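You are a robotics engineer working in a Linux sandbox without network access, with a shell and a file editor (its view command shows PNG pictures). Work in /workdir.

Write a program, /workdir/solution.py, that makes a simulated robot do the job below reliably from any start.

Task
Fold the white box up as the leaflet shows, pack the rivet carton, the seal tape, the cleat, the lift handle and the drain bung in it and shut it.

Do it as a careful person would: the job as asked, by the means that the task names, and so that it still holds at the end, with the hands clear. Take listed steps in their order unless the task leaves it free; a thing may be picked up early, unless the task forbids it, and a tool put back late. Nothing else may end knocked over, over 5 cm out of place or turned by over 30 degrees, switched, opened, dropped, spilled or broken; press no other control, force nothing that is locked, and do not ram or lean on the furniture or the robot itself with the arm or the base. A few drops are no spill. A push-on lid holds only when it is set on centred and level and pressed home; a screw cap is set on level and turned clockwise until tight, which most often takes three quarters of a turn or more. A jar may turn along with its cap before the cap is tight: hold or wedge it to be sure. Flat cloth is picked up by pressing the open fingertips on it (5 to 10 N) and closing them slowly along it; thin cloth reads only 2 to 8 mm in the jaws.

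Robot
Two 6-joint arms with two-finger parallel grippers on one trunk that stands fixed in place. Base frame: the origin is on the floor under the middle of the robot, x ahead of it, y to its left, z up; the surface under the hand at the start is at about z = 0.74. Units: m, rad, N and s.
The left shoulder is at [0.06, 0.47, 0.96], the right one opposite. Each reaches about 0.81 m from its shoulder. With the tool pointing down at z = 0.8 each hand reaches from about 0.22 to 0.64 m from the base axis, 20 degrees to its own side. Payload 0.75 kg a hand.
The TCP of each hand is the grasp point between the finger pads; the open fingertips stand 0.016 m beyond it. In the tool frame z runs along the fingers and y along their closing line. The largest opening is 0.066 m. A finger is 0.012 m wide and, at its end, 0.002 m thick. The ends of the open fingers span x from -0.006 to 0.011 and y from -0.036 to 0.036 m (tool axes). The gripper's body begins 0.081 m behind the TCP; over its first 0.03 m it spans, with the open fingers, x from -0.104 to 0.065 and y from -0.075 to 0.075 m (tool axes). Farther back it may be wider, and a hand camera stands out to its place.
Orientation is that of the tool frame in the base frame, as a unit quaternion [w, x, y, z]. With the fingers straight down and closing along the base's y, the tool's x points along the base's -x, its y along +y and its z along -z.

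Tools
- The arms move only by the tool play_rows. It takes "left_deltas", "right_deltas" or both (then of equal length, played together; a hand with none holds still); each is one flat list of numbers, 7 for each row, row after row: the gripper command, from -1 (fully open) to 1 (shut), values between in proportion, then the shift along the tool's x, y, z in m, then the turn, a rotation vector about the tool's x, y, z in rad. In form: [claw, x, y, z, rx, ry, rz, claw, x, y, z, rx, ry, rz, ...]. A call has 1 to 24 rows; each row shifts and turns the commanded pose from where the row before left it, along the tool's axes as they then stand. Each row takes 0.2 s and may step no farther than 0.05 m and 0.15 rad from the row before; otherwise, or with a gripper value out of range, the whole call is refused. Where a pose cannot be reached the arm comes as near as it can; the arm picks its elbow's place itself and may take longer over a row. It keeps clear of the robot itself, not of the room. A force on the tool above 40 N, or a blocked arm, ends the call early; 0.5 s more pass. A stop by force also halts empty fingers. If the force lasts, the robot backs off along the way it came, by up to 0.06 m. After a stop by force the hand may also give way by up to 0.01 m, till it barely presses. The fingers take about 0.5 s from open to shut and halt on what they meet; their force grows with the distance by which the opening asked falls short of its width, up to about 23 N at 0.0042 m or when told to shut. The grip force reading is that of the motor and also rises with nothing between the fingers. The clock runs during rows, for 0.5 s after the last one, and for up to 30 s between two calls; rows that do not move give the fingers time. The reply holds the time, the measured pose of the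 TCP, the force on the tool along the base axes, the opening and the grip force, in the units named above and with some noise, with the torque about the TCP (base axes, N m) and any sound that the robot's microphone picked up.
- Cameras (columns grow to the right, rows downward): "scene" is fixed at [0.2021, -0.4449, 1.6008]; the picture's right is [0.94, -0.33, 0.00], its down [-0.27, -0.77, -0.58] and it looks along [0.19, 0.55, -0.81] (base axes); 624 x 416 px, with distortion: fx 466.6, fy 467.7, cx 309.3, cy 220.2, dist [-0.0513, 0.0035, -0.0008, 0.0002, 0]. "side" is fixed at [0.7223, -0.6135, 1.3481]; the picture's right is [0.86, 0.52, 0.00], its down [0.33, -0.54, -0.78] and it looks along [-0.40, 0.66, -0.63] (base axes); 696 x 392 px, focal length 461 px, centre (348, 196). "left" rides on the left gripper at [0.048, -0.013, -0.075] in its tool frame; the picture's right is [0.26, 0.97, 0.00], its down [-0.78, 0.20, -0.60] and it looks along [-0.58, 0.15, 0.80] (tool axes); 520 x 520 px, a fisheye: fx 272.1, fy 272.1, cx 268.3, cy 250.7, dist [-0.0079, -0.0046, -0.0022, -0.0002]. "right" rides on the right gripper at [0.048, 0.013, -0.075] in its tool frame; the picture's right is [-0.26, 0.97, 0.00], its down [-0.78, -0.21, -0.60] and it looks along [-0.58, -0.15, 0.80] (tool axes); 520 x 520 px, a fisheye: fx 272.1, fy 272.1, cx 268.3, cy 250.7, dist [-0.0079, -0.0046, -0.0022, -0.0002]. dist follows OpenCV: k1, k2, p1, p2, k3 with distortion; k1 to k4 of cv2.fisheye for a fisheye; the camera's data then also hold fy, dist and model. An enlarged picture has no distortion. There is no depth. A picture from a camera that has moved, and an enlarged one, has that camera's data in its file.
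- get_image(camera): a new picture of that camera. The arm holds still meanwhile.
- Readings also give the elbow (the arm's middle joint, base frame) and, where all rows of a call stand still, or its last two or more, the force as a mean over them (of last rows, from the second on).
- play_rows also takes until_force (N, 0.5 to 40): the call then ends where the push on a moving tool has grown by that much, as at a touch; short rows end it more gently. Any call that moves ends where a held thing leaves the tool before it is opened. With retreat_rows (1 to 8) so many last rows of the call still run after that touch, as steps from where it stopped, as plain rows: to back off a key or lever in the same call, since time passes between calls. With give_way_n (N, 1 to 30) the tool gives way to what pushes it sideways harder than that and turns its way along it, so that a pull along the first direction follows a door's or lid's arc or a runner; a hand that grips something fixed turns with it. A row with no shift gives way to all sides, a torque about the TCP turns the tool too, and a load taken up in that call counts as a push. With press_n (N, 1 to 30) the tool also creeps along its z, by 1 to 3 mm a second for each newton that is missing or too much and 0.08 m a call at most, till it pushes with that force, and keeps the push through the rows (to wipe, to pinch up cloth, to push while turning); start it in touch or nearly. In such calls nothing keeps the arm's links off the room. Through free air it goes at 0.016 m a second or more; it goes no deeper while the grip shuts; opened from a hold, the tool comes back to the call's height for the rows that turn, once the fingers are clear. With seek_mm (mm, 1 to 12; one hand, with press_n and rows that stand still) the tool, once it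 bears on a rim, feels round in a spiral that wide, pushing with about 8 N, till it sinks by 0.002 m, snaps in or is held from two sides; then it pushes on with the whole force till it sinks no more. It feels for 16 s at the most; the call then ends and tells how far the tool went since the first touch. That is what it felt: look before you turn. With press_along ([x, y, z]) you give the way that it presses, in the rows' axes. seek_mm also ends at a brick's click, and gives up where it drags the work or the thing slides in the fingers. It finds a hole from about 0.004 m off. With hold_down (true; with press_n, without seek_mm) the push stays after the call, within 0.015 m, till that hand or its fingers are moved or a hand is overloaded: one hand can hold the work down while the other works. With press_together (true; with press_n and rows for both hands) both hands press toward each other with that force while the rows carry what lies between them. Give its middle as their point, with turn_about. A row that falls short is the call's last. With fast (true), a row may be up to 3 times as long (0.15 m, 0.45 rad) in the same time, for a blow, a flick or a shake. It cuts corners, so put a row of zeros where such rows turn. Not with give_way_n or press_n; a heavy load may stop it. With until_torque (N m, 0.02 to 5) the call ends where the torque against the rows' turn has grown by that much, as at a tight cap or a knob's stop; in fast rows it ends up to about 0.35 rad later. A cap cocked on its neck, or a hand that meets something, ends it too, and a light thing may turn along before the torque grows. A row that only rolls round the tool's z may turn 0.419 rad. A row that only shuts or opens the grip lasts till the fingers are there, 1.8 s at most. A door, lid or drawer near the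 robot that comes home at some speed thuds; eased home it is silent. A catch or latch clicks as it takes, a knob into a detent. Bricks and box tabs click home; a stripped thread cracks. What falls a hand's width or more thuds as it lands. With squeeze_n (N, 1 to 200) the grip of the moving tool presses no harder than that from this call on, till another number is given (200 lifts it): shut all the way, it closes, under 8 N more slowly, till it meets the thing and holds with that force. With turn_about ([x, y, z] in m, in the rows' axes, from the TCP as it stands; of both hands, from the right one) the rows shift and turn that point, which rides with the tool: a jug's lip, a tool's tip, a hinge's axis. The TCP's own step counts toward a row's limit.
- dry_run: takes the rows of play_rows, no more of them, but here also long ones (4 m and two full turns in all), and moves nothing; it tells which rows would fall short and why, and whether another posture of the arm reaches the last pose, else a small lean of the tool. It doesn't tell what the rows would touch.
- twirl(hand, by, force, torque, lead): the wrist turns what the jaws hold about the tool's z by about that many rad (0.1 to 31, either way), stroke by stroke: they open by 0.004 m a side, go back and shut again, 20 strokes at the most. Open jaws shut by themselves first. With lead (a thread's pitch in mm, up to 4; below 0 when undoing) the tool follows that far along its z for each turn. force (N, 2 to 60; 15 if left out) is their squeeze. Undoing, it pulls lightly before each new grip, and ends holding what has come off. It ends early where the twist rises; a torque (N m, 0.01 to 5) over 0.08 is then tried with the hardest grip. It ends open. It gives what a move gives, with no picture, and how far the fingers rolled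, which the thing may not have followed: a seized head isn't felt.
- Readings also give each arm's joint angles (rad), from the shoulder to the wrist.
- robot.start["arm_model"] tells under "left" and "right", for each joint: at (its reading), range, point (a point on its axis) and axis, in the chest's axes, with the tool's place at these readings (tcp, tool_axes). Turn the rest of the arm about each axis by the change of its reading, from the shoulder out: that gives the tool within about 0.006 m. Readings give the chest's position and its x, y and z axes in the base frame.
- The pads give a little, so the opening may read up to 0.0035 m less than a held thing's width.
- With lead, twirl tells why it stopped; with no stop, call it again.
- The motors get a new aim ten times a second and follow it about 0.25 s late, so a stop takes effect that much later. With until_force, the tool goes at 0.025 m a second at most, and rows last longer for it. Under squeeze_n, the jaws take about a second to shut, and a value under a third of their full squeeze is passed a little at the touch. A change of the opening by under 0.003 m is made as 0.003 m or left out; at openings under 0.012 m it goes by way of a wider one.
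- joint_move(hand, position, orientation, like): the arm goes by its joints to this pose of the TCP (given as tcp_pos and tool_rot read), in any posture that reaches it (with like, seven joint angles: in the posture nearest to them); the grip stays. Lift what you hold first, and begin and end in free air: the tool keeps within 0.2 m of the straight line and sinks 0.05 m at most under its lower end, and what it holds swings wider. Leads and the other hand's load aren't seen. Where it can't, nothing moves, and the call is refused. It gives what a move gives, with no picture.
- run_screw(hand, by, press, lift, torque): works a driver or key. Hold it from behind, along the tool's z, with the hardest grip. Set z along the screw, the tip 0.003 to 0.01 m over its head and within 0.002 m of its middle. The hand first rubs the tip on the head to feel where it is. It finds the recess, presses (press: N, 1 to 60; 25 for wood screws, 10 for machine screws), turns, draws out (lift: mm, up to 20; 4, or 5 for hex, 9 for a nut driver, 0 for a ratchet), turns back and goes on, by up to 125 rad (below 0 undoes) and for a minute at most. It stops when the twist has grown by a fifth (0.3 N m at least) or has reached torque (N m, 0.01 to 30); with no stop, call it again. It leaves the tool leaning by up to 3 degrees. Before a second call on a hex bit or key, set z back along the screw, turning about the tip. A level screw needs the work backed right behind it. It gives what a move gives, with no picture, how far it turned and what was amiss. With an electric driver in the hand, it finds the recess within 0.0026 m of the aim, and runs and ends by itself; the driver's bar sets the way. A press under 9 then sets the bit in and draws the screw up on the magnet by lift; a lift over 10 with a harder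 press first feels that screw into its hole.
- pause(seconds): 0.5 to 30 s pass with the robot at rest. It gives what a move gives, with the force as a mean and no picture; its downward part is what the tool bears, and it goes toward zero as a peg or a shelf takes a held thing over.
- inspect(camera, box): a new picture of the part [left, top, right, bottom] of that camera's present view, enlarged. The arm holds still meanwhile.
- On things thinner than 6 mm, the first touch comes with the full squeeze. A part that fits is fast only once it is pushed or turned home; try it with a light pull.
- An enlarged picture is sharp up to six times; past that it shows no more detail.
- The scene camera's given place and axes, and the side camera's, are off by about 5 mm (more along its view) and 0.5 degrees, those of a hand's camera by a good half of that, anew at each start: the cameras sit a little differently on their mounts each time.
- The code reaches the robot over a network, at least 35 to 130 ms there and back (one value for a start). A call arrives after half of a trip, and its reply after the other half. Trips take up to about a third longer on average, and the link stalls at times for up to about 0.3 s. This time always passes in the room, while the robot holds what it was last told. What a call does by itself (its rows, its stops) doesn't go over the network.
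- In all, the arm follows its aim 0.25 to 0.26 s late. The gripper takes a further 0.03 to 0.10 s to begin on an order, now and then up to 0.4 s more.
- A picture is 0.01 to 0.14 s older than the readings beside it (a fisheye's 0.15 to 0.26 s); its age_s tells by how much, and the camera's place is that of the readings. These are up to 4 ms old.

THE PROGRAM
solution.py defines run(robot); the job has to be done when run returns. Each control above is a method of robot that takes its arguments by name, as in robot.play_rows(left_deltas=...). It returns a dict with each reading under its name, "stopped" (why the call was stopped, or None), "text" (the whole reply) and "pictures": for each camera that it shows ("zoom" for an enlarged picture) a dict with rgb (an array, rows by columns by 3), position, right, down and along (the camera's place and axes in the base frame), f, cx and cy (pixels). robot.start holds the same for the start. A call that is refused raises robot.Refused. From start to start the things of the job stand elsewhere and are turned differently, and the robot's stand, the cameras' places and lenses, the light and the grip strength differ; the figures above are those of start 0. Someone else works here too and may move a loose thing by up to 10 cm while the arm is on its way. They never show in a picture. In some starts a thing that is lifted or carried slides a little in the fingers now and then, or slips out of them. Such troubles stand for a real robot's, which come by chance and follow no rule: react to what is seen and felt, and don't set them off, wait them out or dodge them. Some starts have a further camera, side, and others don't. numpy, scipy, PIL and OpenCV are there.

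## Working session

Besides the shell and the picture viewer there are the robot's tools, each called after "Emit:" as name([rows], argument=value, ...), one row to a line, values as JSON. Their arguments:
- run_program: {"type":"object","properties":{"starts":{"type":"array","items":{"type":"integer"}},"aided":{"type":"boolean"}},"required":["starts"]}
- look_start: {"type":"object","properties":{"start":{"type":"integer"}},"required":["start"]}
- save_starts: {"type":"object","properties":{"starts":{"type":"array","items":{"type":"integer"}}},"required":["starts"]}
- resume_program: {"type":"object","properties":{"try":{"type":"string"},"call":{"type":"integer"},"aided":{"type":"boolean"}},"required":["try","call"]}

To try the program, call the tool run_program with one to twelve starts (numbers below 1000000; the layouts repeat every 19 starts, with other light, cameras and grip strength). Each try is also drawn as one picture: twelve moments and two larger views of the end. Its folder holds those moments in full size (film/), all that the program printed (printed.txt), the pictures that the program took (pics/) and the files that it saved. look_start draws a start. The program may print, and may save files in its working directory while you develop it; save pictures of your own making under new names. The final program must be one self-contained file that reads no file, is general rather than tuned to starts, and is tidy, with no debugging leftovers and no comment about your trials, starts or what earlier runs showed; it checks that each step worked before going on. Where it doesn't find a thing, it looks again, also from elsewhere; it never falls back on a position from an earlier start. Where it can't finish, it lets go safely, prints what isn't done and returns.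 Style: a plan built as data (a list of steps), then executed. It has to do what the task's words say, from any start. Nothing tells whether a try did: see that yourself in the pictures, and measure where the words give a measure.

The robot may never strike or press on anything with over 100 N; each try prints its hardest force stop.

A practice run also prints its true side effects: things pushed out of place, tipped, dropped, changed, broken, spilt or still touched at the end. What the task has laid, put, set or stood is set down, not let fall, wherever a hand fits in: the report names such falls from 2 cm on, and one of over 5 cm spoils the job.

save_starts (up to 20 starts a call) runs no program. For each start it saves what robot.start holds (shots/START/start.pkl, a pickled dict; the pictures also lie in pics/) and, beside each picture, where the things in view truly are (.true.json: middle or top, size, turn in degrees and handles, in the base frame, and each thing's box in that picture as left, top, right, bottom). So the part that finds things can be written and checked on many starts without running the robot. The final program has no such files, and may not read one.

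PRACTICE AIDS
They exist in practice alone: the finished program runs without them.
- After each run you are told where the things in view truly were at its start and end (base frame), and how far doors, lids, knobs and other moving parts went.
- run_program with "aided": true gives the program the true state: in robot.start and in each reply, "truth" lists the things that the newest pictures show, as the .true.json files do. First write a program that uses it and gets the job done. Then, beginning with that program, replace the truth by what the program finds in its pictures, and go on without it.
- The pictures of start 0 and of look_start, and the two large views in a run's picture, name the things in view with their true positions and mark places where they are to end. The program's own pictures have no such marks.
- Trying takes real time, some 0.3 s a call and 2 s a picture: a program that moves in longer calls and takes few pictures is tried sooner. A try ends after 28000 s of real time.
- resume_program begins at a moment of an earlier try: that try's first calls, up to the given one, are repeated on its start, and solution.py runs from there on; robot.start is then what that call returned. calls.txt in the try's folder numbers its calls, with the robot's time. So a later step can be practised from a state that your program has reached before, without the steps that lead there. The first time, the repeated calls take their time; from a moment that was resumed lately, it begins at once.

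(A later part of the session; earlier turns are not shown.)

Emit:
run_program(starts=[319,316,322,324,321,317], aided=true)

```text
start 319: the program ran to its end; ended at 634 s after 298 calls; force stops 0; side effects: lift handle was let fall 5 cm into its place; picture: runs/106_start319/film.png
truly, at the start (base frame, m): white box middle [0.329, 0.251, 0.741], turned 28.0 degrees; rivet carton middle [0.441, -0.058, 0.75], turned -123.0 degrees; white box inside top [0.328, 0.252, 0.743], turned 28.0 degrees; seal tape middle [0.401, -0.154, 0.749], turned -178.0 degrees; cleat middle [0.583, -0.077, 0.749], turned 124.0 degrees; lift handle middle [0.279, -0.141, 0.75], turned -32.0 degrees; drain bung middle [0.281, -0.037, 0.75], turned 15.0 degrees; lamp rocker middle [0.32, -0.28, 0.759], turned -87.0 degrees; white box front wall middle [0.376, 0.161, 0.741], turned to -0.0 degrees (shut 90.0, open 0.0); white box wall top middle [0.389, 0.136, 0.741], turned to -0.0 degrees (shut 90.0, open 0.0); white box back wall middle [0.281, 0.34, 0.741], turned to -0.0 degrees (shut 90.0, open 0.0); white box right side middle [0.44, 0.309, 0.741], turned to 0.0 degrees (shut 90.0, open 0.0); white box left side middle [0.217, 0.192, 0.741], turned to 0.0 degrees (shut 90.0, open 0.0); voltmeter middle [0.405, -0.295, 0.754], turned -86.0 degrees; white box inner wall middle [0.401, 0.112, 0.741], turned to -0.0 degrees (shut 90.0, open 0.0); white box right front ear middle [0.488, 0.219, 0.741], turned to -0.0 degrees (shut 90.0, open 0.0)
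truly, at the end (base frame, m): white box middle [0.332, 0.249, 0.741], turned 28.0 degrees; rivet carton middle [0.36, 0.264, 0.753], turned 118.0 degrees; white box inside top [0.332, 0.251, 0.743], turned 28.0 degrees; seal tape middle [0.32, 0.221, 0.752], turned -177.0 degrees; cleat middle [0.275, 0.22, 0.752], turned -64.0 degrees; lift handle middle [0.316, -0.11, 0.747], turned -41.0 degrees; drain bung middle [0.292, 0.27, 0.753], turned -62.0 degrees; white box back wall middle [0.285, 0.339, 0.741], turned to 0.0 degrees (shut 90.0, open 0.0); white box left side middle [0.221, 0.191, 0.742], turned to 0.0 degrees (shut 90.0, open 0.0); white box left back ear middle [0.174, 0.28, 0.742], turned to 0.0 degrees (shut 90.0, open 0.0); white box front wall middle [0.38, 0.16, 0.742], turned to 0.1 degrees (shut 90.0, open 0.0); white box lid middle [0.24, 0.424, 0.741], turned to 0.0 degrees (shut 90.0, open 0.0); white box right side middle [0.444, 0.308, 0.742], turned to 0.0 degrees (shut 90.0, open 0.0); white box right back ear middle [0.397, 0.397, 0.742], turned to 0.0 degrees (shut 90.0, open 0.0); white box wall top middle [0.393, 0.135, 0.742], turned to -0.0 degrees (shut 90.0, open 0.0); white box left front ear middle [0.269, 0.1, 0.742], turned to 0.0 degrees (shut 90.0, open 0.0)
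truly, parts that move: white box front wall turns from 90 (shut) to 0 (open) degrees: -0 at the start, -0 to 0.1 on the way, 0.1 at the end; white box wall top turns from 90 (shut) to 0 (open) degrees: -0 at the start, -0 to -0 on the way, -0 at the end; white box back wall turns from 90 (shut) to 0 (open) degrees: -0 at the start, -0 to -0 on the way, 0 at the end; white box right side turns from 90 (shut) to 0 (open) degrees: 0 at the start, 0 to 0 on the way, 0 at the end; white box left side turns from 90 (shut) to 0 (open) degrees: 0 at the start, 0 to 0 on the way, 0 at the end; white box inner wall turns from 90 (shut) to 0 (open) degrees: -0 at the start, -0 to -0 on the way, -0 at the end; white box right front ear turns from 90 (shut) to 0 (open) degrees: -0 at the start, -0 to -0 on the way, 0 at the end; white box lid turns from 90 (shut) to 0 (open) degrees: -0 at the start, -0 to -0 on the way, 0 at the end

start 316: the program ran to its end; ended at 602 s after 265 calls; force stops 0; side effects: hp relay0 tipped; hp relay0 was pushed out of place; kit handle was dropped, not set down; lift handle was let fall 5 cm into its place; drain bung was let fall 5 cm into its place; picture: runs/106_start316/film.png
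truly, at the start (base frame, m): white box middle [0.414, 0.212, 0.741], turned 1.0 degrees; rivet carton middle [0.304, -0.219, 0.75], turned -29.0 degrees; white box inside top [0.414, 0.214, 0.743], turned 1.0 degrees; seal tape middle [0.539, -0.081, 0.749], turned -146.0 degrees; cleat middle [0.554, -0.271, 0.749], turned 38.0 degrees; lift handle middle [0.353, -0.049, 0.75], turned 119.0 degrees; drain bung middle [0.443, -0.11, 0.75], turned -19.0 degrees; white box left front ear middle [0.29, 0.107, 0.741], turned to -0.0 degrees (shut 90.0, open 0.0); white box front wall middle [0.416, 0.111, 0.741], turned to -0.0 degrees (shut 90.0, open 0.0); white box wall top middle [0.417, 0.083, 0.741], turned to -0.0 degrees (shut 90.0, open 0.0); white box left side middle [0.288, 0.21, 0.741], turned to 0.0 degrees (shut 90.0, open 0.0); white box inner wall middle [0.418, 0.056, 0.741], turned to -0.0 degrees (shut 90.0, open 0.0); white box left back ear middle [0.286, 0.311, 0.741], turned to 0.0 degrees (shut 90.0, open 0.0); white box back wall middle [0.412, 0.314, 0.741], turned to -0.0 degrees (shut 90.0, open 0.0); white box right front ear middle [0.542, 0.113, 0.741], turned to -0.0 degrees (shut 90.0, open 0.0); white box right side middle [0.541, 0.215, 0.741], turned to 0.0 degrees (shut 90.0, open 0.0)
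truly, at the end (base frame, m): white box middle [0.415, 0.212, 0.742], turned 1.0 degrees; rivet carton middle [0.303, -0.218, 0.75], turned -29.0 degrees; white box inside top [0.415, 0.214, 0.743], turned 1.0 degrees; seal tape middle [0.385, 0.19, 0.753], turned -174.0 degrees; cleat middle [0.467, -0.073, 0.749], turned 151.0 degrees; lift handle middle [0.257, -0.085, 0.747], turned 126.0 degrees; drain bung middle [0.445, -0.096, 0.75], turned -46.0 degrees; lamp rocker middle [0.37, -0.386, 0.759], turned -94.0 degrees; lamp rocker middle [0.37, -0.442, 0.759], turned -88.0 degrees; lamp rocker middle [0.37, -0.33, 0.759], turned -87.0 degrees; horn rocker middle [0.37, -0.498, 0.759], turned -92.0 degrees; white box left lid wing middle [0.295, 0.41, 0.742], turned to 0.0 degrees (shut 90.0, open 0.0); power outlet barrel middle [0.455, -0.42, 0.76], turned -90.0 degrees; white box left back ear middle [0.287, 0.31, 0.742], turned to 0.0 degrees (shut 90.0, open 0.0); voltmeter middle [0.455, -0.345, 0.754], turned -86.0 degrees; main switch grip middle [0.455, -0.488, 0.756], turned -96.0 degrees
truly, parts that move: white box left front ear turns from 90 (shut) to 0 (open) degrees: -0 at the start, -0 to -0 on the way, 0 at the end; white box front wall turns from 90 (shut) to 0 (open) degrees: -0 at the start, -0 to -0 on the way, 0 at the end; white box wall top turns from 90 (shut) to 0 (open) degrees: -0 at the start, -0 to -0 on the way, -0 at the end; white box left side turns from 90 (shut) to 0 (open) degrees: 0 at the start, 0 to 0 on the way, 0 at the end; white box inner wall turns from 90 (shut) to 0 (open) degrees: -0 at the start, -0 to -0 on the way, -0 at the end; white box left back ear turns from 90 (shut) to 0 (open) degrees: 0 at the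 start, 0 to 0 on the way, 0 at the end; white box back wall turns from 90 (shut) to 0 (open) degrees: -0 at the start, -0 to -0 on the way, -0 at the end; white box right front ear turns from 90 (shut) to 0 (open) degrees: -0 at the start, -0 to -0 on the way, 0 at the end

start 322: the program ran to its end; ended at 672 s after 293 calls; force stops 0; side effects: lift handle was let fall 5 cm into its place; picture: runs/106_start322/film.png
truly, at the start (base frame, m): white box middle [0.362, 0.187, 0.741], turned 16.0 degrees; rivet carton middle [0.283, -0.16, 0.75], turned -20.0 degrees; white box inside top [0.362, 0.188, 0.743], turned 16.0 degrees; seal tape middle [0.555, -0.169, 0.749], turned 166.0 degrees; cleat middle [0.403, -0.036, 0.749], turned -156.0 degrees; lift handle middle [0.431, -0.117, 0.75], turned -31.0 degrees; drain bung middle [0.292, -0.063, 0.75], turned 0.0 degrees; lamp rocker middle [0.37, -0.33, 0.759], turned -87.0 degrees; white box left front ear middle [0.27, 0.053, 0.741], turned to -0.0 degrees (shut 90.0, open 0.0); white box left side middle [0.241, 0.151, 0.741], turned to 0.0 degrees (shut 90.0, open 0.0); lamp rocker middle [0.37, -0.386, 0.759], turned -94.0 degrees; voltmeter middle [0.455, -0.345, 0.754], turned -86.0 degrees; white box front wall middle [0.391, 0.09, 0.741], turned to -0.0 degrees (shut 90.0, open 0.0); white box wall top middle [0.399, 0.063, 0.741], turned to -0.0 degrees (shut 90.0, open 0.0); white box inner wall middle [0.407, 0.037, 0.741], turned to -0.0 degrees (shut 90.0, open 0.0); white box left back ear middle [0.213, 0.248, 0.741], turned to 0.0 degrees (shut 90.0, open 0.0)
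truly, at the end (base frame, m): white box middle [0.365, 0.187, 0.741], turned 17.0 degrees; rivet carton middle [0.392, 0.196, 0.753], turned 107.0 degrees; white box inside top [0.365, 0.188, 0.743], turned 17.0 degrees; seal tape middle [0.345, 0.16, 0.752], turned 92.0 degrees; cleat middle [0.301, 0.169, 0.752], turned 105.0 degrees; lift handle middle [0.399, -0.171, 0.747], turned -67.0 degrees; drain bung middle [0.336, 0.213, 0.753], turned 107.0 degrees; white box back wall middle [0.336, 0.284, 0.741], turned to 0.0 degrees (shut 90.0, open 0.0); white box left side middle [0.244, 0.151, 0.742], turned to 0.1 degrees (shut 90.0, open 0.0); white box left back ear middle [0.215, 0.247, 0.742], turned to 0.0 degrees (shut 90.0, open 0.0); white box front wall middle [0.394, 0.09, 0.742], turned to 0.0 degrees (shut 90.0, open 0.0); white box right side middle [0.486, 0.223, 0.742], turned to 0.0 degrees (shut 90.0, open 0.0); white box wall top middle [0.402, 0.063, 0.742], turned to 0.0 degrees (shut 90.0, open 0.0); white box right back ear middle [0.457, 0.319, 0.742], turned to 0.0 degrees (shut 90.0, open 0.0); white box left front ear middle [0.274, 0.052, 0.742], turned to 0.0 degrees (shut 90.0, open 0.0); white box lid middle [0.308, 0.376, 0.742], turned to -0.0 degrees (shut 90.0, open 0.0)
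truly, parts that move: white box left front ear turns from 90 (shut) to 0 (open) degrees: -0 at the start, -0 to -0 on the way, 0 at the end; white box left side turns from 90 (shut) to 0 (open) degrees: 0 at the start, 0 to 0.1 on the way, 0.1 at the end; white box front wall turns from 90 (shut) to 0 (open) degrees: -0 at the start, -0 to -0 on the way, 0 at the end; white box wall top turns from 90 (shut) to 0 (open) degrees: -0 at the start, -0 to -0 on the way, 0 at the end; white box inner wall turns from 90 (shut) to 0 (open) degrees: -0 at the start, -0 to -0 on the way, 0 at the end; white box left back ear turns from 90 (shut) to 0 (open) degrees: 0 at the start, 0 to 0 on the way, 0 at the end; white box lid flap turns from 90 (shut) to 0 (open) degrees: 0 at the start, 0 to 0 on the way, 0 at the end; white box lid turns from 90 (shut) to 0 (open) degrees: 0 at the start, 0 to 0 on the way, -0 at the end

start 324: the program ran to its end; ended at 800 s after 355 calls; force stops 1, the hardest at 46 N; side effects: hp rocker0 was pushed out of place; hp meter was pushed out of place; picture: runs/106_start324/film.png
truly, at the start (base frame, m): white box middle [0.31, 0.175, 0.741], turned -1.0 degrees; rivet carton middle [0.394, -0.08, 0.75], turned -134.0 degrees; white box inside top [0.31, 0.177, 0.743], turned -1.0 degrees; seal tape middle [0.524, -0.23, 0.749], turned -107.0 degrees; cleat middle [0.368, -0.257, 0.749], turned 150.0 degrees; lift handle middle [0.513, -0.061, 0.75], turned 115.0 degrees; drain bung middle [0.295, -0.109, 0.75], turned 32.0 degrees; lamp rocker middle [0.37, -0.33, 0.759], turned -87.0 degrees; voltmeter middle [0.455, -0.345, 0.754], turned -86.0 degrees; lamp rocker middle [0.37, -0.386, 0.759],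 turned -94.0 degrees; white box front wall middle [0.308, 0.074, 0.741], turned to -0.0 degrees (shut 90.0, open 0.0); white box wall top middle [0.307, 0.046, 0.741], turned to -0.0 degrees (shut 90.0, open 0.0); white box right side middle [0.436, 0.173, 0.741], turned to 0.0 degrees (shut 90.0, open 0.0); white box inner wall middle [0.307, 0.019, 0.741], turned to -0.0 degrees (shut 90.0, open 0.0); white box right front ear middle [0.434, 0.071, 0.741], turned to -0.0 degrees (shut 90.0, open 0.0); cube relay middle [0.53, -0.355, 0.758], turned -85.0 degrees
truly, at the end (base frame, m): white box middle [0.313, 0.173, 0.741], turned -1.0 degrees; rivet carton middle [0.343, 0.174, 0.753], turned -92.0 degrees; white box inside top [0.313, 0.175, 0.743], turned -1.0 degrees; seal tape middle [0.285, 0.153, 0.752], turned 119.0 degrees; cleat middle [0.219, -0.359, 0.749], turned 150.0 degrees; lift handle middle [0.374, 0.169, 0.75], turned -90.0 degrees; drain bung middle [0.292, 0.207, 0.753], turned -90.0 degrees; white box back wall middle [0.314, 0.274, 0.741], turned to 0.0 degrees (shut 90.0, open 0.0); white box left side middle [0.187, 0.174, 0.742], turned to 0.0 degrees (shut 90.0, open 0.0); white box left back ear middle [0.188, 0.275, 0.742], turned to 0.0 degrees (shut 90.0, open 0.0); white box front wall middle [0.312, 0.072, 0.742], turned to 0.1 degrees (shut 90.0, open 0.0); white box right side middle [0.439, 0.171, 0.742], turned to 0.0 degrees (shut 90.0, open 0.0); white box right back ear middle [0.44, 0.272, 0.742], turned to 0.0 degrees (shut 90.0, open 0.0); white box lid middle [0.315, 0.37, 0.741], turned to -0.0 degrees (shut 90.0, open 0.0); white box wall top middle [0.311, 0.044, 0.742], turned to 0.0 degrees (shut 90.0, open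 0.0); white box left front ear middle [0.185, 0.072, 0.742], turned to 0.0 degrees (shut 90.0, open 0.0)
truly, parts that move: white box front wall turns from 90 (shut) to 0 (open) degrees: -0 at the start, -0 to 0.1 on the way, 0.1 at the end; white box wall top turns from 90 (shut) to 0 (open) degrees: -0 at the start, -0 to -0 on the way, 0 at the end; white box right side turns from 90 (shut) to 0 (open) degrees: 0 at the start, 0 to 0 on the way, 0 at the end; white box inner wall turns from 90 (shut) to 0 (open) degrees: -0 at the start, -0 to -0 on the way, 0 at the end; white box right front ear turns from 90 (shut) to 0 (open) degrees: -0 at the start, -0 to 0.1 on the way, 0.1 at the end; white box lid flap turns from 90 (shut) to 0 (open) degrees: 0 at the start, 0 to 0 on the way, 0 at the end; white box lid turns from 90 (shut) to 0 (open) degrees: 0 at the start, 0 to 0 on the way, -0 at the end; white box left lid wing turns from 90 (shut) to 0 (open) degrees: 0 at the start, 0 to 0 on the way, 0 at the end

start 321: the program ran to its end; ended at 674 s after 301 calls; force stops 0; side effects: kit handle was dropped, not set down; lift handle was let fall 6 cm into its place; picture: runs/106_start321/film.png
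truly, at the start (base frame, m): white box middle [0.331, 0.182, 0.741], turned 34.0 degrees; rivet carton middle [0.511, -0.04, 0.75], turned 90.0 degrees; white box inside top [0.33, 0.183, 0.743], turned 34.0 degrees; seal tape middle [0.504, -0.235, 0.749], turned 27.0 degrees; cleat middle [0.569, -0.124, 0.749], turned 178.0 degrees; lift handle middle [0.417, -0.061, 0.75], turned 60.0 degrees; drain bung middle [0.411, -0.204, 0.75], turned -23.0 degrees; white box front wall middle [0.387, 0.098, 0.741], turned to -0.0 degrees (shut 90.0, open 0.0); white box wall top middle [0.403, 0.075, 0.741], turned to -0.0 degrees (shut 90.0, open 0.0); white box left front ear middle [0.283, 0.027, 0.741], turned to -0.0 degrees (shut 90.0, open 0.0); white box inner wall middle [0.418, 0.052, 0.741], turned to -0.0 degrees (shut 90.0, open 0.0); white box left side middle [0.226, 0.112, 0.741], turned to 0.0 degrees (shut 90.0, open 0.0); lamp rocker middle [0.32, -0.33, 0.759], turned -87.0 degrees; white box right front ear middle [0.493, 0.167, 0.741], turned to -0.0 degrees (shut 90.0, open 0.0); white box back wall middle [0.274, 0.266, 0.741], turned to -0.0 degrees (shut 90.0, open 0.0); white box right side middle [0.436, 0.252, 0.741], turned to 0.0 degrees (shut 90.0, open 0.0)
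truly, at the end (base frame, m): white box middle [0.333, 0.183, 0.741], turned 34.0 degrees; rivet carton middle [0.359, 0.199, 0.753], turned -52.0 degrees; white box inside top [0.332, 0.185, 0.743], turned 34.0 degrees; seal tape middle [0.326, 0.153, 0.752], turned -150.0 degrees; cleat middle [0.278, 0.151, 0.752], turned 125.0 degrees; lift handle middle [0.473, -0.069, 0.747], turned 57.0 degrees; drain bung middle [0.297, 0.201, 0.753], turned 124.0 degrees; white box back wall middle [0.277, 0.267, 0.742], turned to 0.0 degrees (shut 90.0, open 0.0); white box left side middle [0.229, 0.113, 0.742], turned to 0.1 degrees (shut 90.0, open 0.0); white box front wall middle [0.39, 0.1, 0.742], turned to 0.0 degrees (shut 90.0, open 0.0); white box left back ear middle [0.173, 0.196, 0.742], turned to 0.0 degrees (shut 90.0, open 0.0); white box right side middle [0.438, 0.254, 0.742], turned to 0.0 degrees (shut 90.0, open 0.0); white box wall top middle [0.406, 0.077, 0.742], turned to 0.0 degrees (shut 90.0, open 0.0); white box left front ear middle [0.286, 0.028, 0.742], turned to 0.0 degrees (shut 90.0, open 0.0); white box right back ear middle [0.381, 0.338, 0.742], turned to 0.0 degrees (shut 90.0, open 0.0); white box inner wall middle [0.421, 0.054, 0.742], turned to 0.0 degrees (shut 90.0, open 0.0)
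truly, parts that move: white box front wall turns from 90 (shut) to 0 (open) degrees: -0 at the start, -0 to -0 on the way, 0 at the end; white box wall top turns from 90 (shut) to 0 (open) degrees: -0 at the start, -0 to -0 on the way, 0 at the end; white box left front ear turns from 90 (shut) to 0 (open) degrees: -0 at the start, -0 to -0 on the way, 0 at the end; white box inner wall turns from 90 (shut) to 0 (open) degrees: -0 at the start, -0 to -0 on the way, 0 at the end; white box left side turns from 90 (shut) to 0 (open) degrees: 0 at the start, 0 to 0.1 on the way, 0.1 at the end; white box right front ear turns from 90 (shut) to 0 (open) degrees: -0 at the start, -0 to -0 on the way, -0 at the end; white box back wall turns from 90 (shut) to 0 (open) degrees: -0 at the start, -0 to -0 on the way, 0 at the end; white box right side turns from 90 (shut) to 0 (open) degrees: 0 at the start, 0 to 0 on the way, 0 at the end

start 317: the program ran to its end; ended at 685 s after 338 calls; force stops 0; side effects: none; picture: runs/106_start317/film.png
truly, at the start (base frame, m): white box middle [0.35, 0.149, 0.741], turned -11.0 degrees; rivet carton middle [0.335, -0.312, 0.75], turned -141.0 degrees; white box inside top [0.35, 0.15, 0.743], turned -11.0 degrees; seal tape middle [0.479, -0.23, 0.749], turned 99.0 degrees; cleat middle [0.541, -0.03, 0.749], turned -68.0 degrees; lift handle middle [0.427, -0.1, 0.75], turned 81.0 degrees; drain bung middle [0.326, -0.186, 0.75], turned -30.0 degrees; lamp rocker middle [0.32, -0.38, 0.759], turned -87.0 degrees; voltmeter middle [0.405, -0.395, 0.754], turned -86.0 degrees; white box front wall middle [0.331, 0.049, 0.741], turned to -0.0 degrees (shut 90.0, open 0.0); cube relay middle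 [0.48, -0.405, 0.758], turned -85.0 degrees; white box wall top middle [0.326, 0.022, 0.741], turned to -0.0 degrees (shut 90.0, open 0.0); lamp rocker middle [0.32, -0.436, 0.759], turned -94.0 degrees; white box inner wall middle [0.321, -0.005, 0.741], turned to -0.0 degrees (shut 90.0, open 0.0); white box left side middle [0.226, 0.172, 0.741], turned to 0.0 degrees (shut 90.0, open 0.0); power outlet barrel middle [0.405, -0.47, 0.76], turned -90.0 degrees
truly, at the end (base frame, m): white box middle [0.352, 0.149, 0.741], turned -11.0 degrees; rivet carton middle [0.379, 0.144, 0.753], turned -98.0 degrees; white box inside top [0.352, 0.151, 0.743], turned -11.0 degrees; seal tape middle [0.328, 0.126, 0.752], turned 160.0 degrees; cleat middle [0.289, 0.16, 0.752], turned 78.0 degrees; lift handle middle [0.415, 0.139, 0.753], turned -101.0 degrees; drain bung middle [0.337, 0.185, 0.753], turned 80.0 degrees; white box back wall middle [0.37, 0.249, 0.741], turned to 0.0 degrees (shut 90.0, open 0.0); white box left side middle [0.228, 0.172, 0.742], turned to 0.0 degrees (shut 90.0, open 0.0); white box front wall middle [0.333, 0.049, 0.742], turned to 0.0 degrees (shut 90.0, open 0.0); white box left back ear middle [0.246, 0.271, 0.742], turned to 0.0 degrees (shut 90.0, open 0.0); white box wall top middle [0.328, 0.022, 0.742], turned to -0.0 degrees (shut 90.0, open 0.0); white box right side middle [0.476, 0.126, 0.742], turned to 0.0 degrees (shut 90.0, open 0.0); white box left front ear middle [0.209, 0.071, 0.742], turned to 0.0 degrees (shut 90.0, open 0.0); white box right back ear middle [0.494, 0.225, 0.742], turned to 0.0 degrees (shut 90.0, open 0.0); white box inner wall middle [0.323, -0.005, 0.742], turned to -0.0 degrees (shut 90.0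, open 0.0)
truly, parts that move: white box front wall turns from 90 (shut) to 0 (open) degrees: -0 at the start, -0 to -0 on the way, 0 at the end; white box wall top turns from 90 (shut) to 0 (open) degrees: -0 at the start, -0 to -0 on the way, -0 at the end; white box inner wall turns from 90 (shut) to 0 (open) degrees: -0 at the start, -0 to -0 on the way, -0 at the end; white box left side turns from 90 (shut) to 0 (open) degrees: 0 at the start, 0 to 0 on the way, 0 at the end; white box left lid wing turns from 90 (shut) to 0 (open) degrees: 0 at the start, 0 to 0 on the way, 0 at the end; white box back wall turns from 90 (shut) to 0 (open) degrees: -0 at the start, -0 to -0 on the way, 0 at the end; white box lid turns from 90 (shut) to 0 (open) degrees: 0 at the start, 0 to 0 on the way, -0 at the end; white box left back ear turns from 90 (shut) to 0 (open) degrees: 0 at the start, 0 to 0 on the way, 0 at the end
```

```bash
cd /workdir && cat > /tmp/d.sh <<'E'
for d in runs/$1*; do echo "# $d"; grep -E "DROPPED|true |TROUBLE|== snap|Error" $d/out.txt | sed -e 's/  */ /g' -e 's/true \[\([^]]*\)\]/\1/' -e 's/ok True/+/' -e 's/ok False/NO/' -e 's/ t=.*//' | cut -c1-80 | uniq | tr '\n' ';' ; echo; done
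E
bash /tmp/d.sh 106
```

```text
# runs/106_start316
== snap 39 survey; TROUBLE 46 rivet carton the right wrist cannot turn that far; TROUBLE 57 rivet carton the right wrist cannot turn that far; DROPPED 72; 0.537, -0.065, 0.749 0 +; DROPPED 84; 0.561, -0.087, 0.749 0 +; 0.474, -0.03, 0.749 0 +;== snap 120 seal tape; DROPPED 133; DROPPED 148; 0.573, -0.321, 0.749 90 +; TROUBLE 160 cleat the right wrist cannot turn that far; 0.587, -0.337, 0.841 86 +; 0.598, -0.365, 0.842 86 +; 0.607, -0.391, 0.844 86 +; 0.616, -0.413, 0.842 86 +; 0.625, -0.437, 0.843 86 +; 0.631, -0.46, 0.843 86 +; 0.602, -0.445, 0.843 87 +; 0.577, -0.463, 0.84 87 +; TROUBLE 180 cleat the cleat could not be held; 0.286, -0.069, 0.75 0 +; DROPPED 203; 0.257, -0.085, 0.747 118 +; TROUBLE 207 lift handle no hand can get at the lift handle; TROUBLE 209 lift handle no hand can get at the lift handle; 0.442, -0.113, 0.75 16 +; TROUBLE 223 drain bung the fingers met something; 0.442, -0.113, 0.75 19 +; DROPPED 236; 0.441, -0.124, 0.75 9 +; 0.445, -0.096, 0.75 18 +; TROUBLE 260 drain bung the fingers met something;== snap 265 end;
# runs/106_start317
== snap 40 survey; 0.407, -0.291, 0.75 0 +; DROPPED 60; 0.395, -0.283, 0.75 0 +; DROPPED 74; 0.382, -0.271, 0.75 0 +; 0.354, -0.119, 0.75 0 +;== snap 105 rivet carton; DROPPED 117; 0.473, -0.238, 0.749 0 +; DROPPED 130; 0.482, -0.225, 0.749 0 +;== snap 150 seal tape; TROUBLE 160 cleat the right wrist cannot turn that far; DROPPED 176; 0.557, -0.033, 0.749 106 +; DROPPED 189; 0.54, -0.027, 0.749 106 +; 0.351, -0.099, 0.749 90 +;== snap 221 cleat; DROPPED 233; 0.422, -0.099, 0.747 118 +; DROPPED 246; 0.515, -0.056, 0.75 0 +; TROUBLE 256 lift handle the right wrist cannot turn that far; 0.512, -0.055, 0.75 0 +; 0.327, -0.097, 0.75 0 +;== snap 294 lift handle; DROPPED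 307; 0.34, -0.16, 0.75 161 +; 0.347, -0.174, 0.75 169 +;== snap 337 drain bung;== snap 338 end;
# runs/106_start319
== snap 40 survey; DROPPED 52; 0.425, -0.059, 0.75 0 +; DROPPED 66; 0.424, -0.049, 0.75 0 +; 0.423, -0.046, 0.75 0 NO; 0.423, -0.046, 0.75 0 +;== snap 101 rivet carton; DROPPED 113; 0.401, -0.139, 0.749 0 +; DROPPED 125; 0.395, -0.13, 0.749 0 +;== snap 149 seal tape; DROPPED 162; 0.629, -0.077, 0.749 90 +; DROPPED 176; 0.64, -0.098, 0.749 90 +; DROPPED 189; 0.612, -0.072, 0.749 106 +; 0.475, 0.004, 0.749 90 +;== snap 222 cleat; DROPPED 234; 0.293, -0.124, 0.75 0 +; DROPPED 247; 0.315, -0.108, 0.747 118 NO; TROUBLE 264 lift handle the lift handle was lost; DROPPED 275; 0.29, -0.035, 0.75 6 +;== snap 297 drain bung;== snap 298 end;
# runs/106_start321
== snap 40 survey; DROPPED 49; 0.51, -0.042, 0.75 0 +; TROUBLE 60 rivet carton the right wrist cannot turn that far; 0.51, -0.042, 0.75 0 +; 0.497, 0.022, 0.75 0 +;== snap 92 rivet carton; DROPPED 103; 0.489, -0.225, 0.749 0 +; DROPPED 117; 0.478, -0.221, 0.749 0 +; 0.348, -0.077, 0.749 0 +;== snap 146 seal tape; DROPPED 157; 0.59, -0.078, 0.749 180 +; TROUBLE 168 cleat the right wrist cannot turn that far; 0.59, -0.078, 0.749 180 +; DROPPED 184; 0.589, -0.076, 0.749 180 +; 0.584, -0.091, 0.749 90 +; 0.322, -0.104, 0.749 90 +;== snap 227 cleat; DROPPED 239; 0.469, -0.068, 0.747 118 NO; TROUBLE 254 lift handle the lift handle was lost; DROPPED 267; 0.422, -0.142, 0.75 161 +; 0.421, -0.099, 0.75 163 +;== snap 300 drain bung;== snap 301 end;
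# runs/106_start322
== snap 40 survey; DROPPED 50; 0.291, -0.156, 0.75 0 +; TROUBLE 59 rivet carton the right wrist cannot turn that far; 0.29, -0.157, 0.75 0 +; 0.301, -0.151, 0.75 0 +;== snap 94 rivet carton; DROPPED 107; 0.554, -0.194, 0.749 0 +; DROPPED 121; 0.53, -0.203, 0.749 0 +; 0.297, -0.126, 0.749 0 +;== snap 155 seal tape; DROPPED 167; 0.434, -0.038, 0.749 106 +; TROUBLE 177 cleat the left wrist cannot turn that far; 0.426, -0.036, 0.749 106 +; 0.513, -0.06, 0.749 90 +; DROPPED 200; 0.575, -0.114, 0.749 90 +; 0.472, -0.047, 0.749 106 +;== snap 230 cleat; DROPPED 241; 0.399, -0.171, 0.747 118 NO; TROUBLE 257 lift handle the lift handle was lost; DROPPED 270; 0.291, -0.009, 0.75 171 +;== snap 292 drain bung;== snap 293 end;
# runs/106_start324
== snap 40 survey; 0.474, -0.123, 0.75 0 +; DROPPED 62; 0.47, -0.117, 0.75 0 +; TROUBLE 74 rivet carton the right wrist cannot turn that far; 0.472, -0.118, 0.75 0 +; 0.447, -0.084, 0.75 0 +;== snap 104 rivet carton; DROPPED 114; 0.529, -0.261, 0.749 0 +; DROPPED 128; 0.509, -0.254, 0.749 0 +; 0.447, -0.079, 0.749 0 +;== snap 159 seal tape; TROUBLE 203 cleat no room (right deck); TROUBLE 210 cleat stopped in row 3 (right hand): the force on the tool passed i; DROPPED 221; 0.547, -0.018, 0.747 118 NO; 0.547, -0.018, 0.747 118 +; 0.547, -0.018, 0.747 118 NO; 0.547, -0.018, 0.747 118 +; DROPPED 266; 0.56, 0.003, 0.747 118 NO; 0.56, 0.003, 0.747 118 +; DROPPED 293; 0.493, -0.011, 0.747 118 +; 0.501, 0.001, 0.747 118 +;== snap 325 lift handle; DROPPED 336; 0.292, -0.1, 0.75 6 +;== snap 354 drain bung;== snap 355 end;
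```

```bash
cd /workdir && awk '/snap 159/,/TROUBLE 210/' runs/106_start324/out.txt | cut -c1-130; echo; awk '/snap 120/,/TROUBLE 160/' runs/106_start316/out.txt | cut -c1-130; awk '/TROUBLE 209/,/snap 265/' runs/106_start316/out.txt | cut -c1-130;  bash dev/f.sh job stand_back
```

```text
== snap 159 seal tape t=400.1
   plan right (180, 40, 0, 0.003) False
    thing 162 cleat 0.68 off[-4 -5]0 tilt 0
  ?? call 164 (-3, 'right things', 0) pack>shift
164 take | r [  61.4 -428.5    6.1] e[-0.7 -0.3 -0.5] F[-4.6 -1.6  2.3] g30.2
  ?? call 165 (-3, 'right things', 0) pack>shift
165 shut | r [  62.5 -427.9    5.7] e[ 0.5  0.3 -0.8] F[-2.7 -1.3  2.3] g17.2
  ?? call 166 (-3, 'right things', 0) pack>shift
  ?? call 167 (-13, 'right things', 1) pack>shift
  ?? call 168 (-13, 'right things', 0) pack>shift
  ?? call 169 (-13, 'right things', 0) pack>shift
169 drop | r [  14.9 -465.1    8.9] e[ 0.8 -0.3  2.3] F[-0.9  1.   5.6] g17.0
  ?? call 170 (-12, 'right things', 0) pack>shift
   plan right (180, 32, 0, 0.003) False
    thing 172 cleat 0.69 off[-5 -4]0 tilt 0
  ?? call 176 (-1, 'right things', 0) pack>shift
176 take | r [  17.3 -465.3    7.9] e[1.8 1.2 2. ] F[-4.  -1.1  4.5] g29.5
  ?? call 177 (-1, 'right things', 0) pack>shift
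177 shut | r [  16.7 -464.7    6. ] e[1.2 1.7 0. ] F[-2.9 -1.1  2.3] g17.4
  ?? call 178 (-1, 'right things', 0) pack>shift
  ?? call 182 (-1, 'right things', 0) pack>shift
182 drop | r [ -32.6 -500.9    7.6] e[ 1.  -0.6  1.7] F[ 2.8 -1.3 12.5] g17.4
   plan right (180, 32, 0, 0.003) False
    thing 185 cleat 0.71 off[-5 -3]0 tilt 0
  ?? call 189 (-1, 'right things', 0) pack>shift
189 take | r [ -32.1 -500.2    7.2] e[0.4 1.1 1.3] F[-3.6 -1.   1.7] g30.5
  ?? call 190 (-1, 'right things', 0) pack>shift
190 shut | r [ -31.3 -499.9    6.5] e[1.2 1.4 0.6] F[-3.1 -0.7  2. ] g17.3
194 drop | r [ -83.2 -535.5    6.5] e[-0.7 -0.4  0.5] F[ 1.  -0.2 11.8] g17.3
   plan right (180, 32, 0, 0.003) False
    thing 197 cleat 0.59 off[-6 -2]0 tilt 0
201 take | r [ -82.4 -536.1    6.3] e[ 0.1 -0.1  0.4] F[-2.7 -0.1  1.9] g30.2
202 shut | r [ -81.1 -535.6    5.3] e[ 1.4  0.5 -0.6] F[-2.6 -0.1  2.3] g17.2
  ?? call 204 (-26, 'right deck', 1) pack>shift
  TROUBLE 203 cleat no room (right deck)
   plan right (180, 40, 0, 0.003) False
    thing 208 cleat 0.63 off[-7 -2]0 tilt 0
  ?? call 210 (-5, 'right things', 0) pack>shift
  !! call 210 ['stopped in row 3 (right hand): the force on the tool passed its limit at 46 N (the readings are from after the sto
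  TROUBLE 210 cleat stopped in row 3 (right hand): the force on the tool passed its limit at 46 N (the readings are from after the

== snap 120 seal tape t=276.1
   plan right (180, 0, 0) False
    thing 124 cleat 0.89 off[-2 -2]0 tilt 0
128 take | r [ 129.7 -487.1    5.9] e[2.1 0.7 2.9] F[0.5 0.4 1.3] g30.0
129 shut | r [ 129.2 -487.     3.5] e[1.5 0.8 0.5] F[2.1 1.2 4.8] g16.4
   DROPPED 133
133 drop | r [ 129.7 -485.4   87.1] e[ 2.   2.4 -0.9] F[ 7.9  2.8 -1.3] g0.0
    thing 137 cleat 0.78 off[-17  41]9 tilt 0
   plan right (0, -8, 0) False
    thing 139 cleat 0.73 off[-17  42]9 tilt 0
143 take | r [ 141.9 -530.8    5.3] e[-1.2  0.6  1.6] F[-0.7  0.2  1.4] g30.0
144 shut | r [ 142.1 -529.9    5.1] e[-0.9  1.6  1.4] F[-1.6 -0.5  2.3] g17.2
   DROPPED 148
148 drop | r [ 144.  -532.3   92.2] e[ 1.  -0.9  3.5] F[-5.4 -1.2  0.5] g0.0
    thing 151 cleat 0.62 off[-3 -5]-1 tilt 90
      true [0.573, -0.321, 0.749] 90 ok True
   plan right (180, 0, 0) False
    thing 154 cleat 0.65 off[-1 -4]0 tilt 90
      true [0.573, -0.321, 0.749] 90 ok True
158 take | r [ 143.1 -534.8    1.2] e[-1.8  1.7 -1.8] F[-2.1 -0.6  1.2] g30.0
159 shut | r [ 143.4 -534.4    1.1] e[-1.5  2.1 -1.9] F[-2.  -0.6  1.5] g17.9
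  TROUBLE 160 cleat the right wrist cannot turn that far
  TROUBLE 209 lift handle no hand can get at the lift handle
   plan right (0, 0, 0) False
    thing 211 drain bung 0.56 off[-4  0]-5 tilt 11
214 take | r [  14.  -322.5    5.6] e[1.2 1.1 2.6] F[1.  1.4 1.4] g38.2
215 shut | r [  13.3 -323.5    3.5] e[0.4 0.2 0.5] F[-0.7 -0.3  4.9] g32.8
215 drop | r [  13.3 -323.5    3.5] e[0.4 0.2 0.5] F[-0.7 -0.3  4.9] g32.8
    thing 218 drain bung 0.62 off[-4 -1]-2 tilt 16
      true [0.442, -0.113, 0.75] 16 ok True
   plan right (0, 0, 0) False
    thing 220 drain bung 0.58 off[-5  0]-3 tilt 16
      true [0.442, -0.113, 0.75] 16 ok True
223 take | r [  17.1 -323.3   18.7] e[ 4.   3.1 15.7] F[-7.  -6.3 19.3] g36.7
  TROUBLE 223 drain bung the fingers met something
   plan right (0, 0, 0) False
    thing 227 drain bung 0.79 off[-5 -1]2 tilt 19
      true [0.442, -0.113, 0.75] 19 ok True
231 take | r [  13.7 -324.7    3. ] e[ 0.3 -0.3  0. ] F[0.6 1.5 1.4] g38.6
232 shut | r [  13.1 -325.8    1.2] e[-0.2 -1.4 -1.8] F[-1.7 -1.1  1.7] g18.3
   DROPPED 236
236 drop | r [  13.6 -325.6   87.8] e[ 0.2 -1.2 -0.2] F[-4.5 -4.4  0.6] g0.0
    thing 239 drain bung 0.94 off[-4 -3]0 tilt 9
      true [0.441, -0.124, 0.75] 9 ok True
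   plan right (0, 0, 0) False
    thing 241 drain bung 0.94 off[-5 -2]0 tilt 9
      true [0.441, -0.124, 0.75] 9 ok True
245 take | r [  11.8 -338.2    4.5] e[0.8 0.5 1.5] F[ 0.7 -0.2  1.3] g38.2
246 shut | r [  10.3 -338.1    2.4] e[-0.7  0.6 -0.6] F[-0.1 -0.5  2.1] g18.3
249 drop | r [  23.9 -303.5   18.8] e[ 3.   4.1 15.8] F[-6.1 -6.  18.5] g18.3
   plan left (180, 32, 0) True
    thing 254 drain bung 0.80 off[-5 -2]-1 tilt 18
      true [0.445, -0.096, 0.75] 18 ok True
   plan left (180, 40, 0) True
    thing 258 drain bung 0.79 off[-6 -1]-1 tilt 18
      true [0.445, -0.096, 0.75] 18 ok True
260 take | l [  26.2 -311.3   22.3] e[ 4.2 -5.  15.8] F[-3.1  7.4 10.2] g37.8
  TROUBLE 260 drain bung the fingers met something
    pic 265 off[-2 -4]-0
== snap 265 end t=601.9
    def stand_back(self):
        """Set down what is held, let go and take the hands away."""
        rig = self.rig
        for h in HANDS:
            with contextlib.suppress(Trouble):
                if h in self.taken_at:
                    back = self.taken_at.pop(h).but(gap=0)
                    above = rig.goal[h].but(UP * max(back.p[2] + CARRY - rig.goal[h].p[2], 0))
                    rig.move(squeeze=7, **{h: [above] + rig.detour(h, above, back.but(UP * CARRY)) + [back]})
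            with contextlib.suppress(Trouble):
                if np.linalg.norm(rig.goal[h].p - PARK[h].p) > 0.01:
                    self.let_go(h, min(rig.gap(h) + 0.016, OPEN), 0.06)
        if self.box:
            self.box = pitched(self.box, 0)
            self.park()
```

```bash
cd /workdir && awk '/TROUBLE 160/,/TROUBLE 180/' runs/106_start316/out.txt | cut -c1-130 | head -8; for s in 316 317 319 321 322 324; do grep -B1 "118 ok" runs/106_start$s/out.txt | grep thing | sed "s/^ */$s /" | cut -c1-60; done; python3 dev/mont.py 5 312 runs/106_start316/p154_*.jpg runs/106_start316/p16[4-7]_*.jpg $(for s in 316 317 319 321 322 324; do for n in $(grep -B1 "118 ok" runs/106_start$s/out.txt | grep thing | awk '{print $2}' | head -3); do ls runs/106_start$s/p${n}_*.jpg; done; done)
```

```text
  TROUBLE 160 cleat the right wrist cannot turn that far
   plan right (180, 0, 0) False
    thing 165 cleat 0.68 off[2 2]0 tilt 86
      true [0.587, -0.337, 0.841] 86 ok True
   plan right (180, 0, 0) False
    thing 167 cleat 0.65 off[2 2]-1 tilt 86
      true [0.598, -0.365, 0.842] 86 ok True
   plan right (180, 0, 0) False
316 thing 207 lift handle 0.55 off[  77 -112]33 tilt 118
317 thing 236 lift handle 0.46 off[1 4]-0 tilt 118
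317 thing 238 lift handle 0.46 off[0 2]-0 tilt 118
319 thing 251 lift handle 0.31 off[4 7]1 tilt 118
319 thing 264 lift handle 0.40 off[-144 -228]-73 tilt 118
321 thing 242 lift handle 0.37 off[  -4 -133]17 tilt 118
321 thing 254 lift handle 0.39 off[  -7 -137]20 tilt 118
322 thing 244 lift handle 0.40 off[-5  2]1 tilt 118
322 thing 257 lift handle 0.40 off[-127 -310]13 tilt 118
324 thing 225 lift handle 0.36 off[-74 -60]5 tilt 118
324 thing 238 lift handle 0.64 off[-13  -3]-2 tilt 118
324 thing 240 lift handle 0.38 off[-25  -1]-6 tilt 118
324 thing 243 lift handle 0.37 off[-73 -62]6 tilt 118
324 thing 256 lift handle 0.62 off[-13  -4]-2 tilt 118
324 thing 270 lift handle 0.35 off[-61 -41]-8 tilt 118
324 thing 283 lift handle 0.47 off[-11   1]-3 tilt 118
324 thing 285 lift handle 0.45 off[-12   1]-4 tilt 118
324 thing 296 lift handle 0.44 off[ 0 -1]0 tilt 118
324 thing 299 lift handle 0.45 off[ 0 -2]-1 tilt 118
324 thing 312 lift handle 0.49 off[-1  1]0 tilt 118
```

View /workdir/pics/a.png

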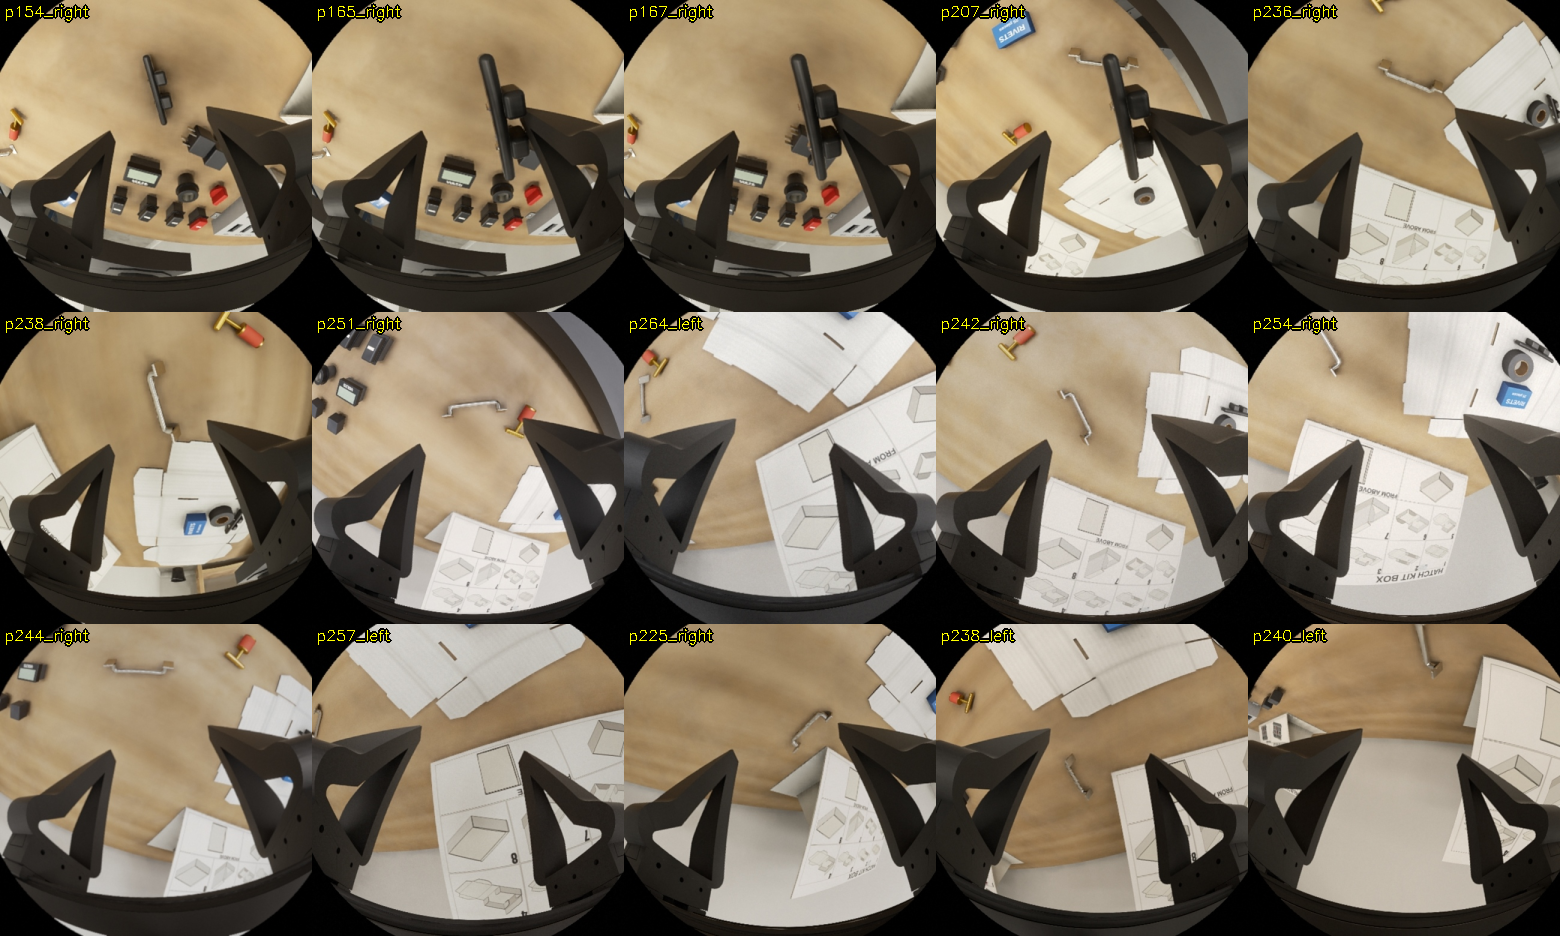

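```bash
cd /workdir && cat dev/evsight.py; cat dev/ed.py; grep -n "fell\|\.sure\|\.grip\[" dev/{things,moves,packing,job,rig,body}.py | cut -c1-170; grep -n "def in_tray" -A3 dev/moves.py; grep -n "OVER_TABLE =" -A3 dev/job.py
```

```text
exec(open('/workdir/dev/vt.py').read())
import re,collections
class O2:
    def __init__(s,o): s.o=o
    def share(s,c,g,u=0.0): return np.maximum(s.o.share(c,g+UP*0.008),s.o.share(c,g-UP*0.008)) if c=='wood' else s.o.share(c,g)
P2=[("blue",11,0,60,41),("cool",11,-15,30,41),("cool",11,15,30,41),("cool",20,0,54,37),("cool",1,0,54,37)]
R=collections.defaultdict(list)
for d in sorted(glob.glob('runs/09[456]*')):
    run=d[5:]; j,L=load(run)
    for A in THINGS:
      for n in map(int,re.findall(r'thing (\d+) '+A[0],open(d+'/out.txt').read())[:5]):
        if n<60: continue
        e=L[n]; T=[t for t in e.get('truth') or [] if t['name']==A[0]]
        if not T or e['name'] not in HANDS: continue
        v=view_of(run,e); v.mount=j.rig.cal.mount[v.name]; o=Overhead([v])
        T=T[0]; rad=unit((T['centre']-e['t'][:3,3])*[1,1,0]); out=[]
        for oo,parts in ((o,A[2]),(O2(o),P2 if A is THINGS[0] else A[2])):
            s,t=Thing(A[0],A[1],parts,*A[3:]).find(oo,np.array(T['centre']),0.05)
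            out+=[s,(T['centre']-t[:3,3])@rad*1000,(T['yaw']-np.degrees(np.arctan2(t[1,0],t[0,0]))+90)%180-90]
        R[A[0]].append(out)
np.set_printoptions(precision=2)
for k,v in R.items():
    v=np.array(v); print(k,len(v),'min',v.min(0),'rms',np.sqrt((v**2).mean(0)),'max',v.max(0)[[1,2,4,5]])
def ed(name,*pairs):
    p=f'/workdir/dev/{name}.py'; s=open(p).read()
    for a,b in zip(pairs[::2],pairs[1::2]):
        if a not in s: print('MISSING in',name,':',a[:70])
        s=s.replace(a,b)
    open(p,'w').write(s)
def put(name,text):
    """replace (or append) the functions / methods given in text, by name"""
    import re
    p=f'/workdir/dev/{name}.py'; s=open(p).read()
    text=text.strip('\n'); ind=re.match(r' *',text).group()
    last=None
    for blk in re.split(rf'\n+(?={ind}(?:def|class) )',text):
        head=re.match(rf'{ind}(def|class) \w+',blk).group()
        m=re.search(rf'^{head}\b.*?(?=\n+ {{0,{len(ind)}}}[^ \n]|\n*\Z)',s,re.S|re.M)
        if m: s=s[:m.start()]+blk+s[m.end():]; last=m.start()+len(blk)
        elif last: blk=('\n\n' if ind else '\n\n\n')+blk; s=s[:last]+blk+s[last:]; last+=len(blk)
        else: s=s.rstrip('\n')+('\n\n' if ind else '\n\n\n')+blk+'\n'
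    open(p,'w').write(s)
def cut(name,*fns):
    import re
    p=f'/workdir/dev/{name}.py'; s=open(p).read()
    for fn in fns:
        ind=re.search(rf'^( *)(def|class) {fn}\b',s,re.M).group(1)
        s=re.sub(rf'^{ind}(def|class) {fn}\b.*?(\n+(?= {{0,{len(ind)}}}[^ \n])|\Z)','',s,count=1,flags=re.S|re.M)
    open(p,'w').write(s)
dev/things.py:62:        self.name, self.parts, self.squeeze, self.t, self.fell = name, parts, squeeze, None, False
dev/things.py:71:        """How well it must be seen from close by: much else on the table is grey, and what fell may lie on its side."""
dev/things.py:72:        return SEEN if self.parts[0][0] in ("blue", "red") else 0.42 if self.fell else 0.5
dev/things.py:75:        return self.size[0] if turn % 180 == 90 else self.grip[2]
dev/things.py:86:        turns = np.radians(np.arange(0, 360, 1 if self.round else 360 if self.grip[0] else 180))
dev/moves.py:212:    goal = Goal([thing.grip[0], 0, 0.003], r, min(thing.width(turn) + 0.018 + 0.0007 * abs(skew), OPEN))
dev/moves.py:213:    depth = min((thing.grip[1] - resting(goal, 0).p[2]) / -r[2, 2], 0.015 if thing.fell else 0.012)
dev/moves.py:214:    spot = [thing.grip[0], 0, thing.grip[1]] + depth * r[:, 2] + short * np.sign(tilt) * level(turn)
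dev/moves.py:255:    return {hand: at(box, (*thing.slot * 1000, 6), lean(25 * (hand == "right"), 90), 270, thing.grip[2] * 1000 + 20)}
dev/packing.py:12:            if grip[2] == 0 and thing.width(grip[0]) == thing.grip[2]:
dev/job.py:514:        thing.t = t if score > thing.sure else None
dev/job.py:516:        return score > thing.sure
dev/job.py:579:        thing.t, thing.fell = place, thing.fell or not arrived
224:def in_tray(box, t, margin=0.0):
225-    return (np.abs((inv(box.t) @ t)[:2, 3]) - margin < [0.1, 0.073]).all()
226-
227-
12:OVER_TABLE = {
13-    "left": [((0.46, 0.08, 0.17), 10, -45, 140)],
14-    "right": [((0.47, -0.08, 0.17), 15, 45, 100), ((0.55, -0.20, 0.17), 10, 30, 190), ((0.35, -0.22, 0.17), 0, 0, 180)]}
15-
```

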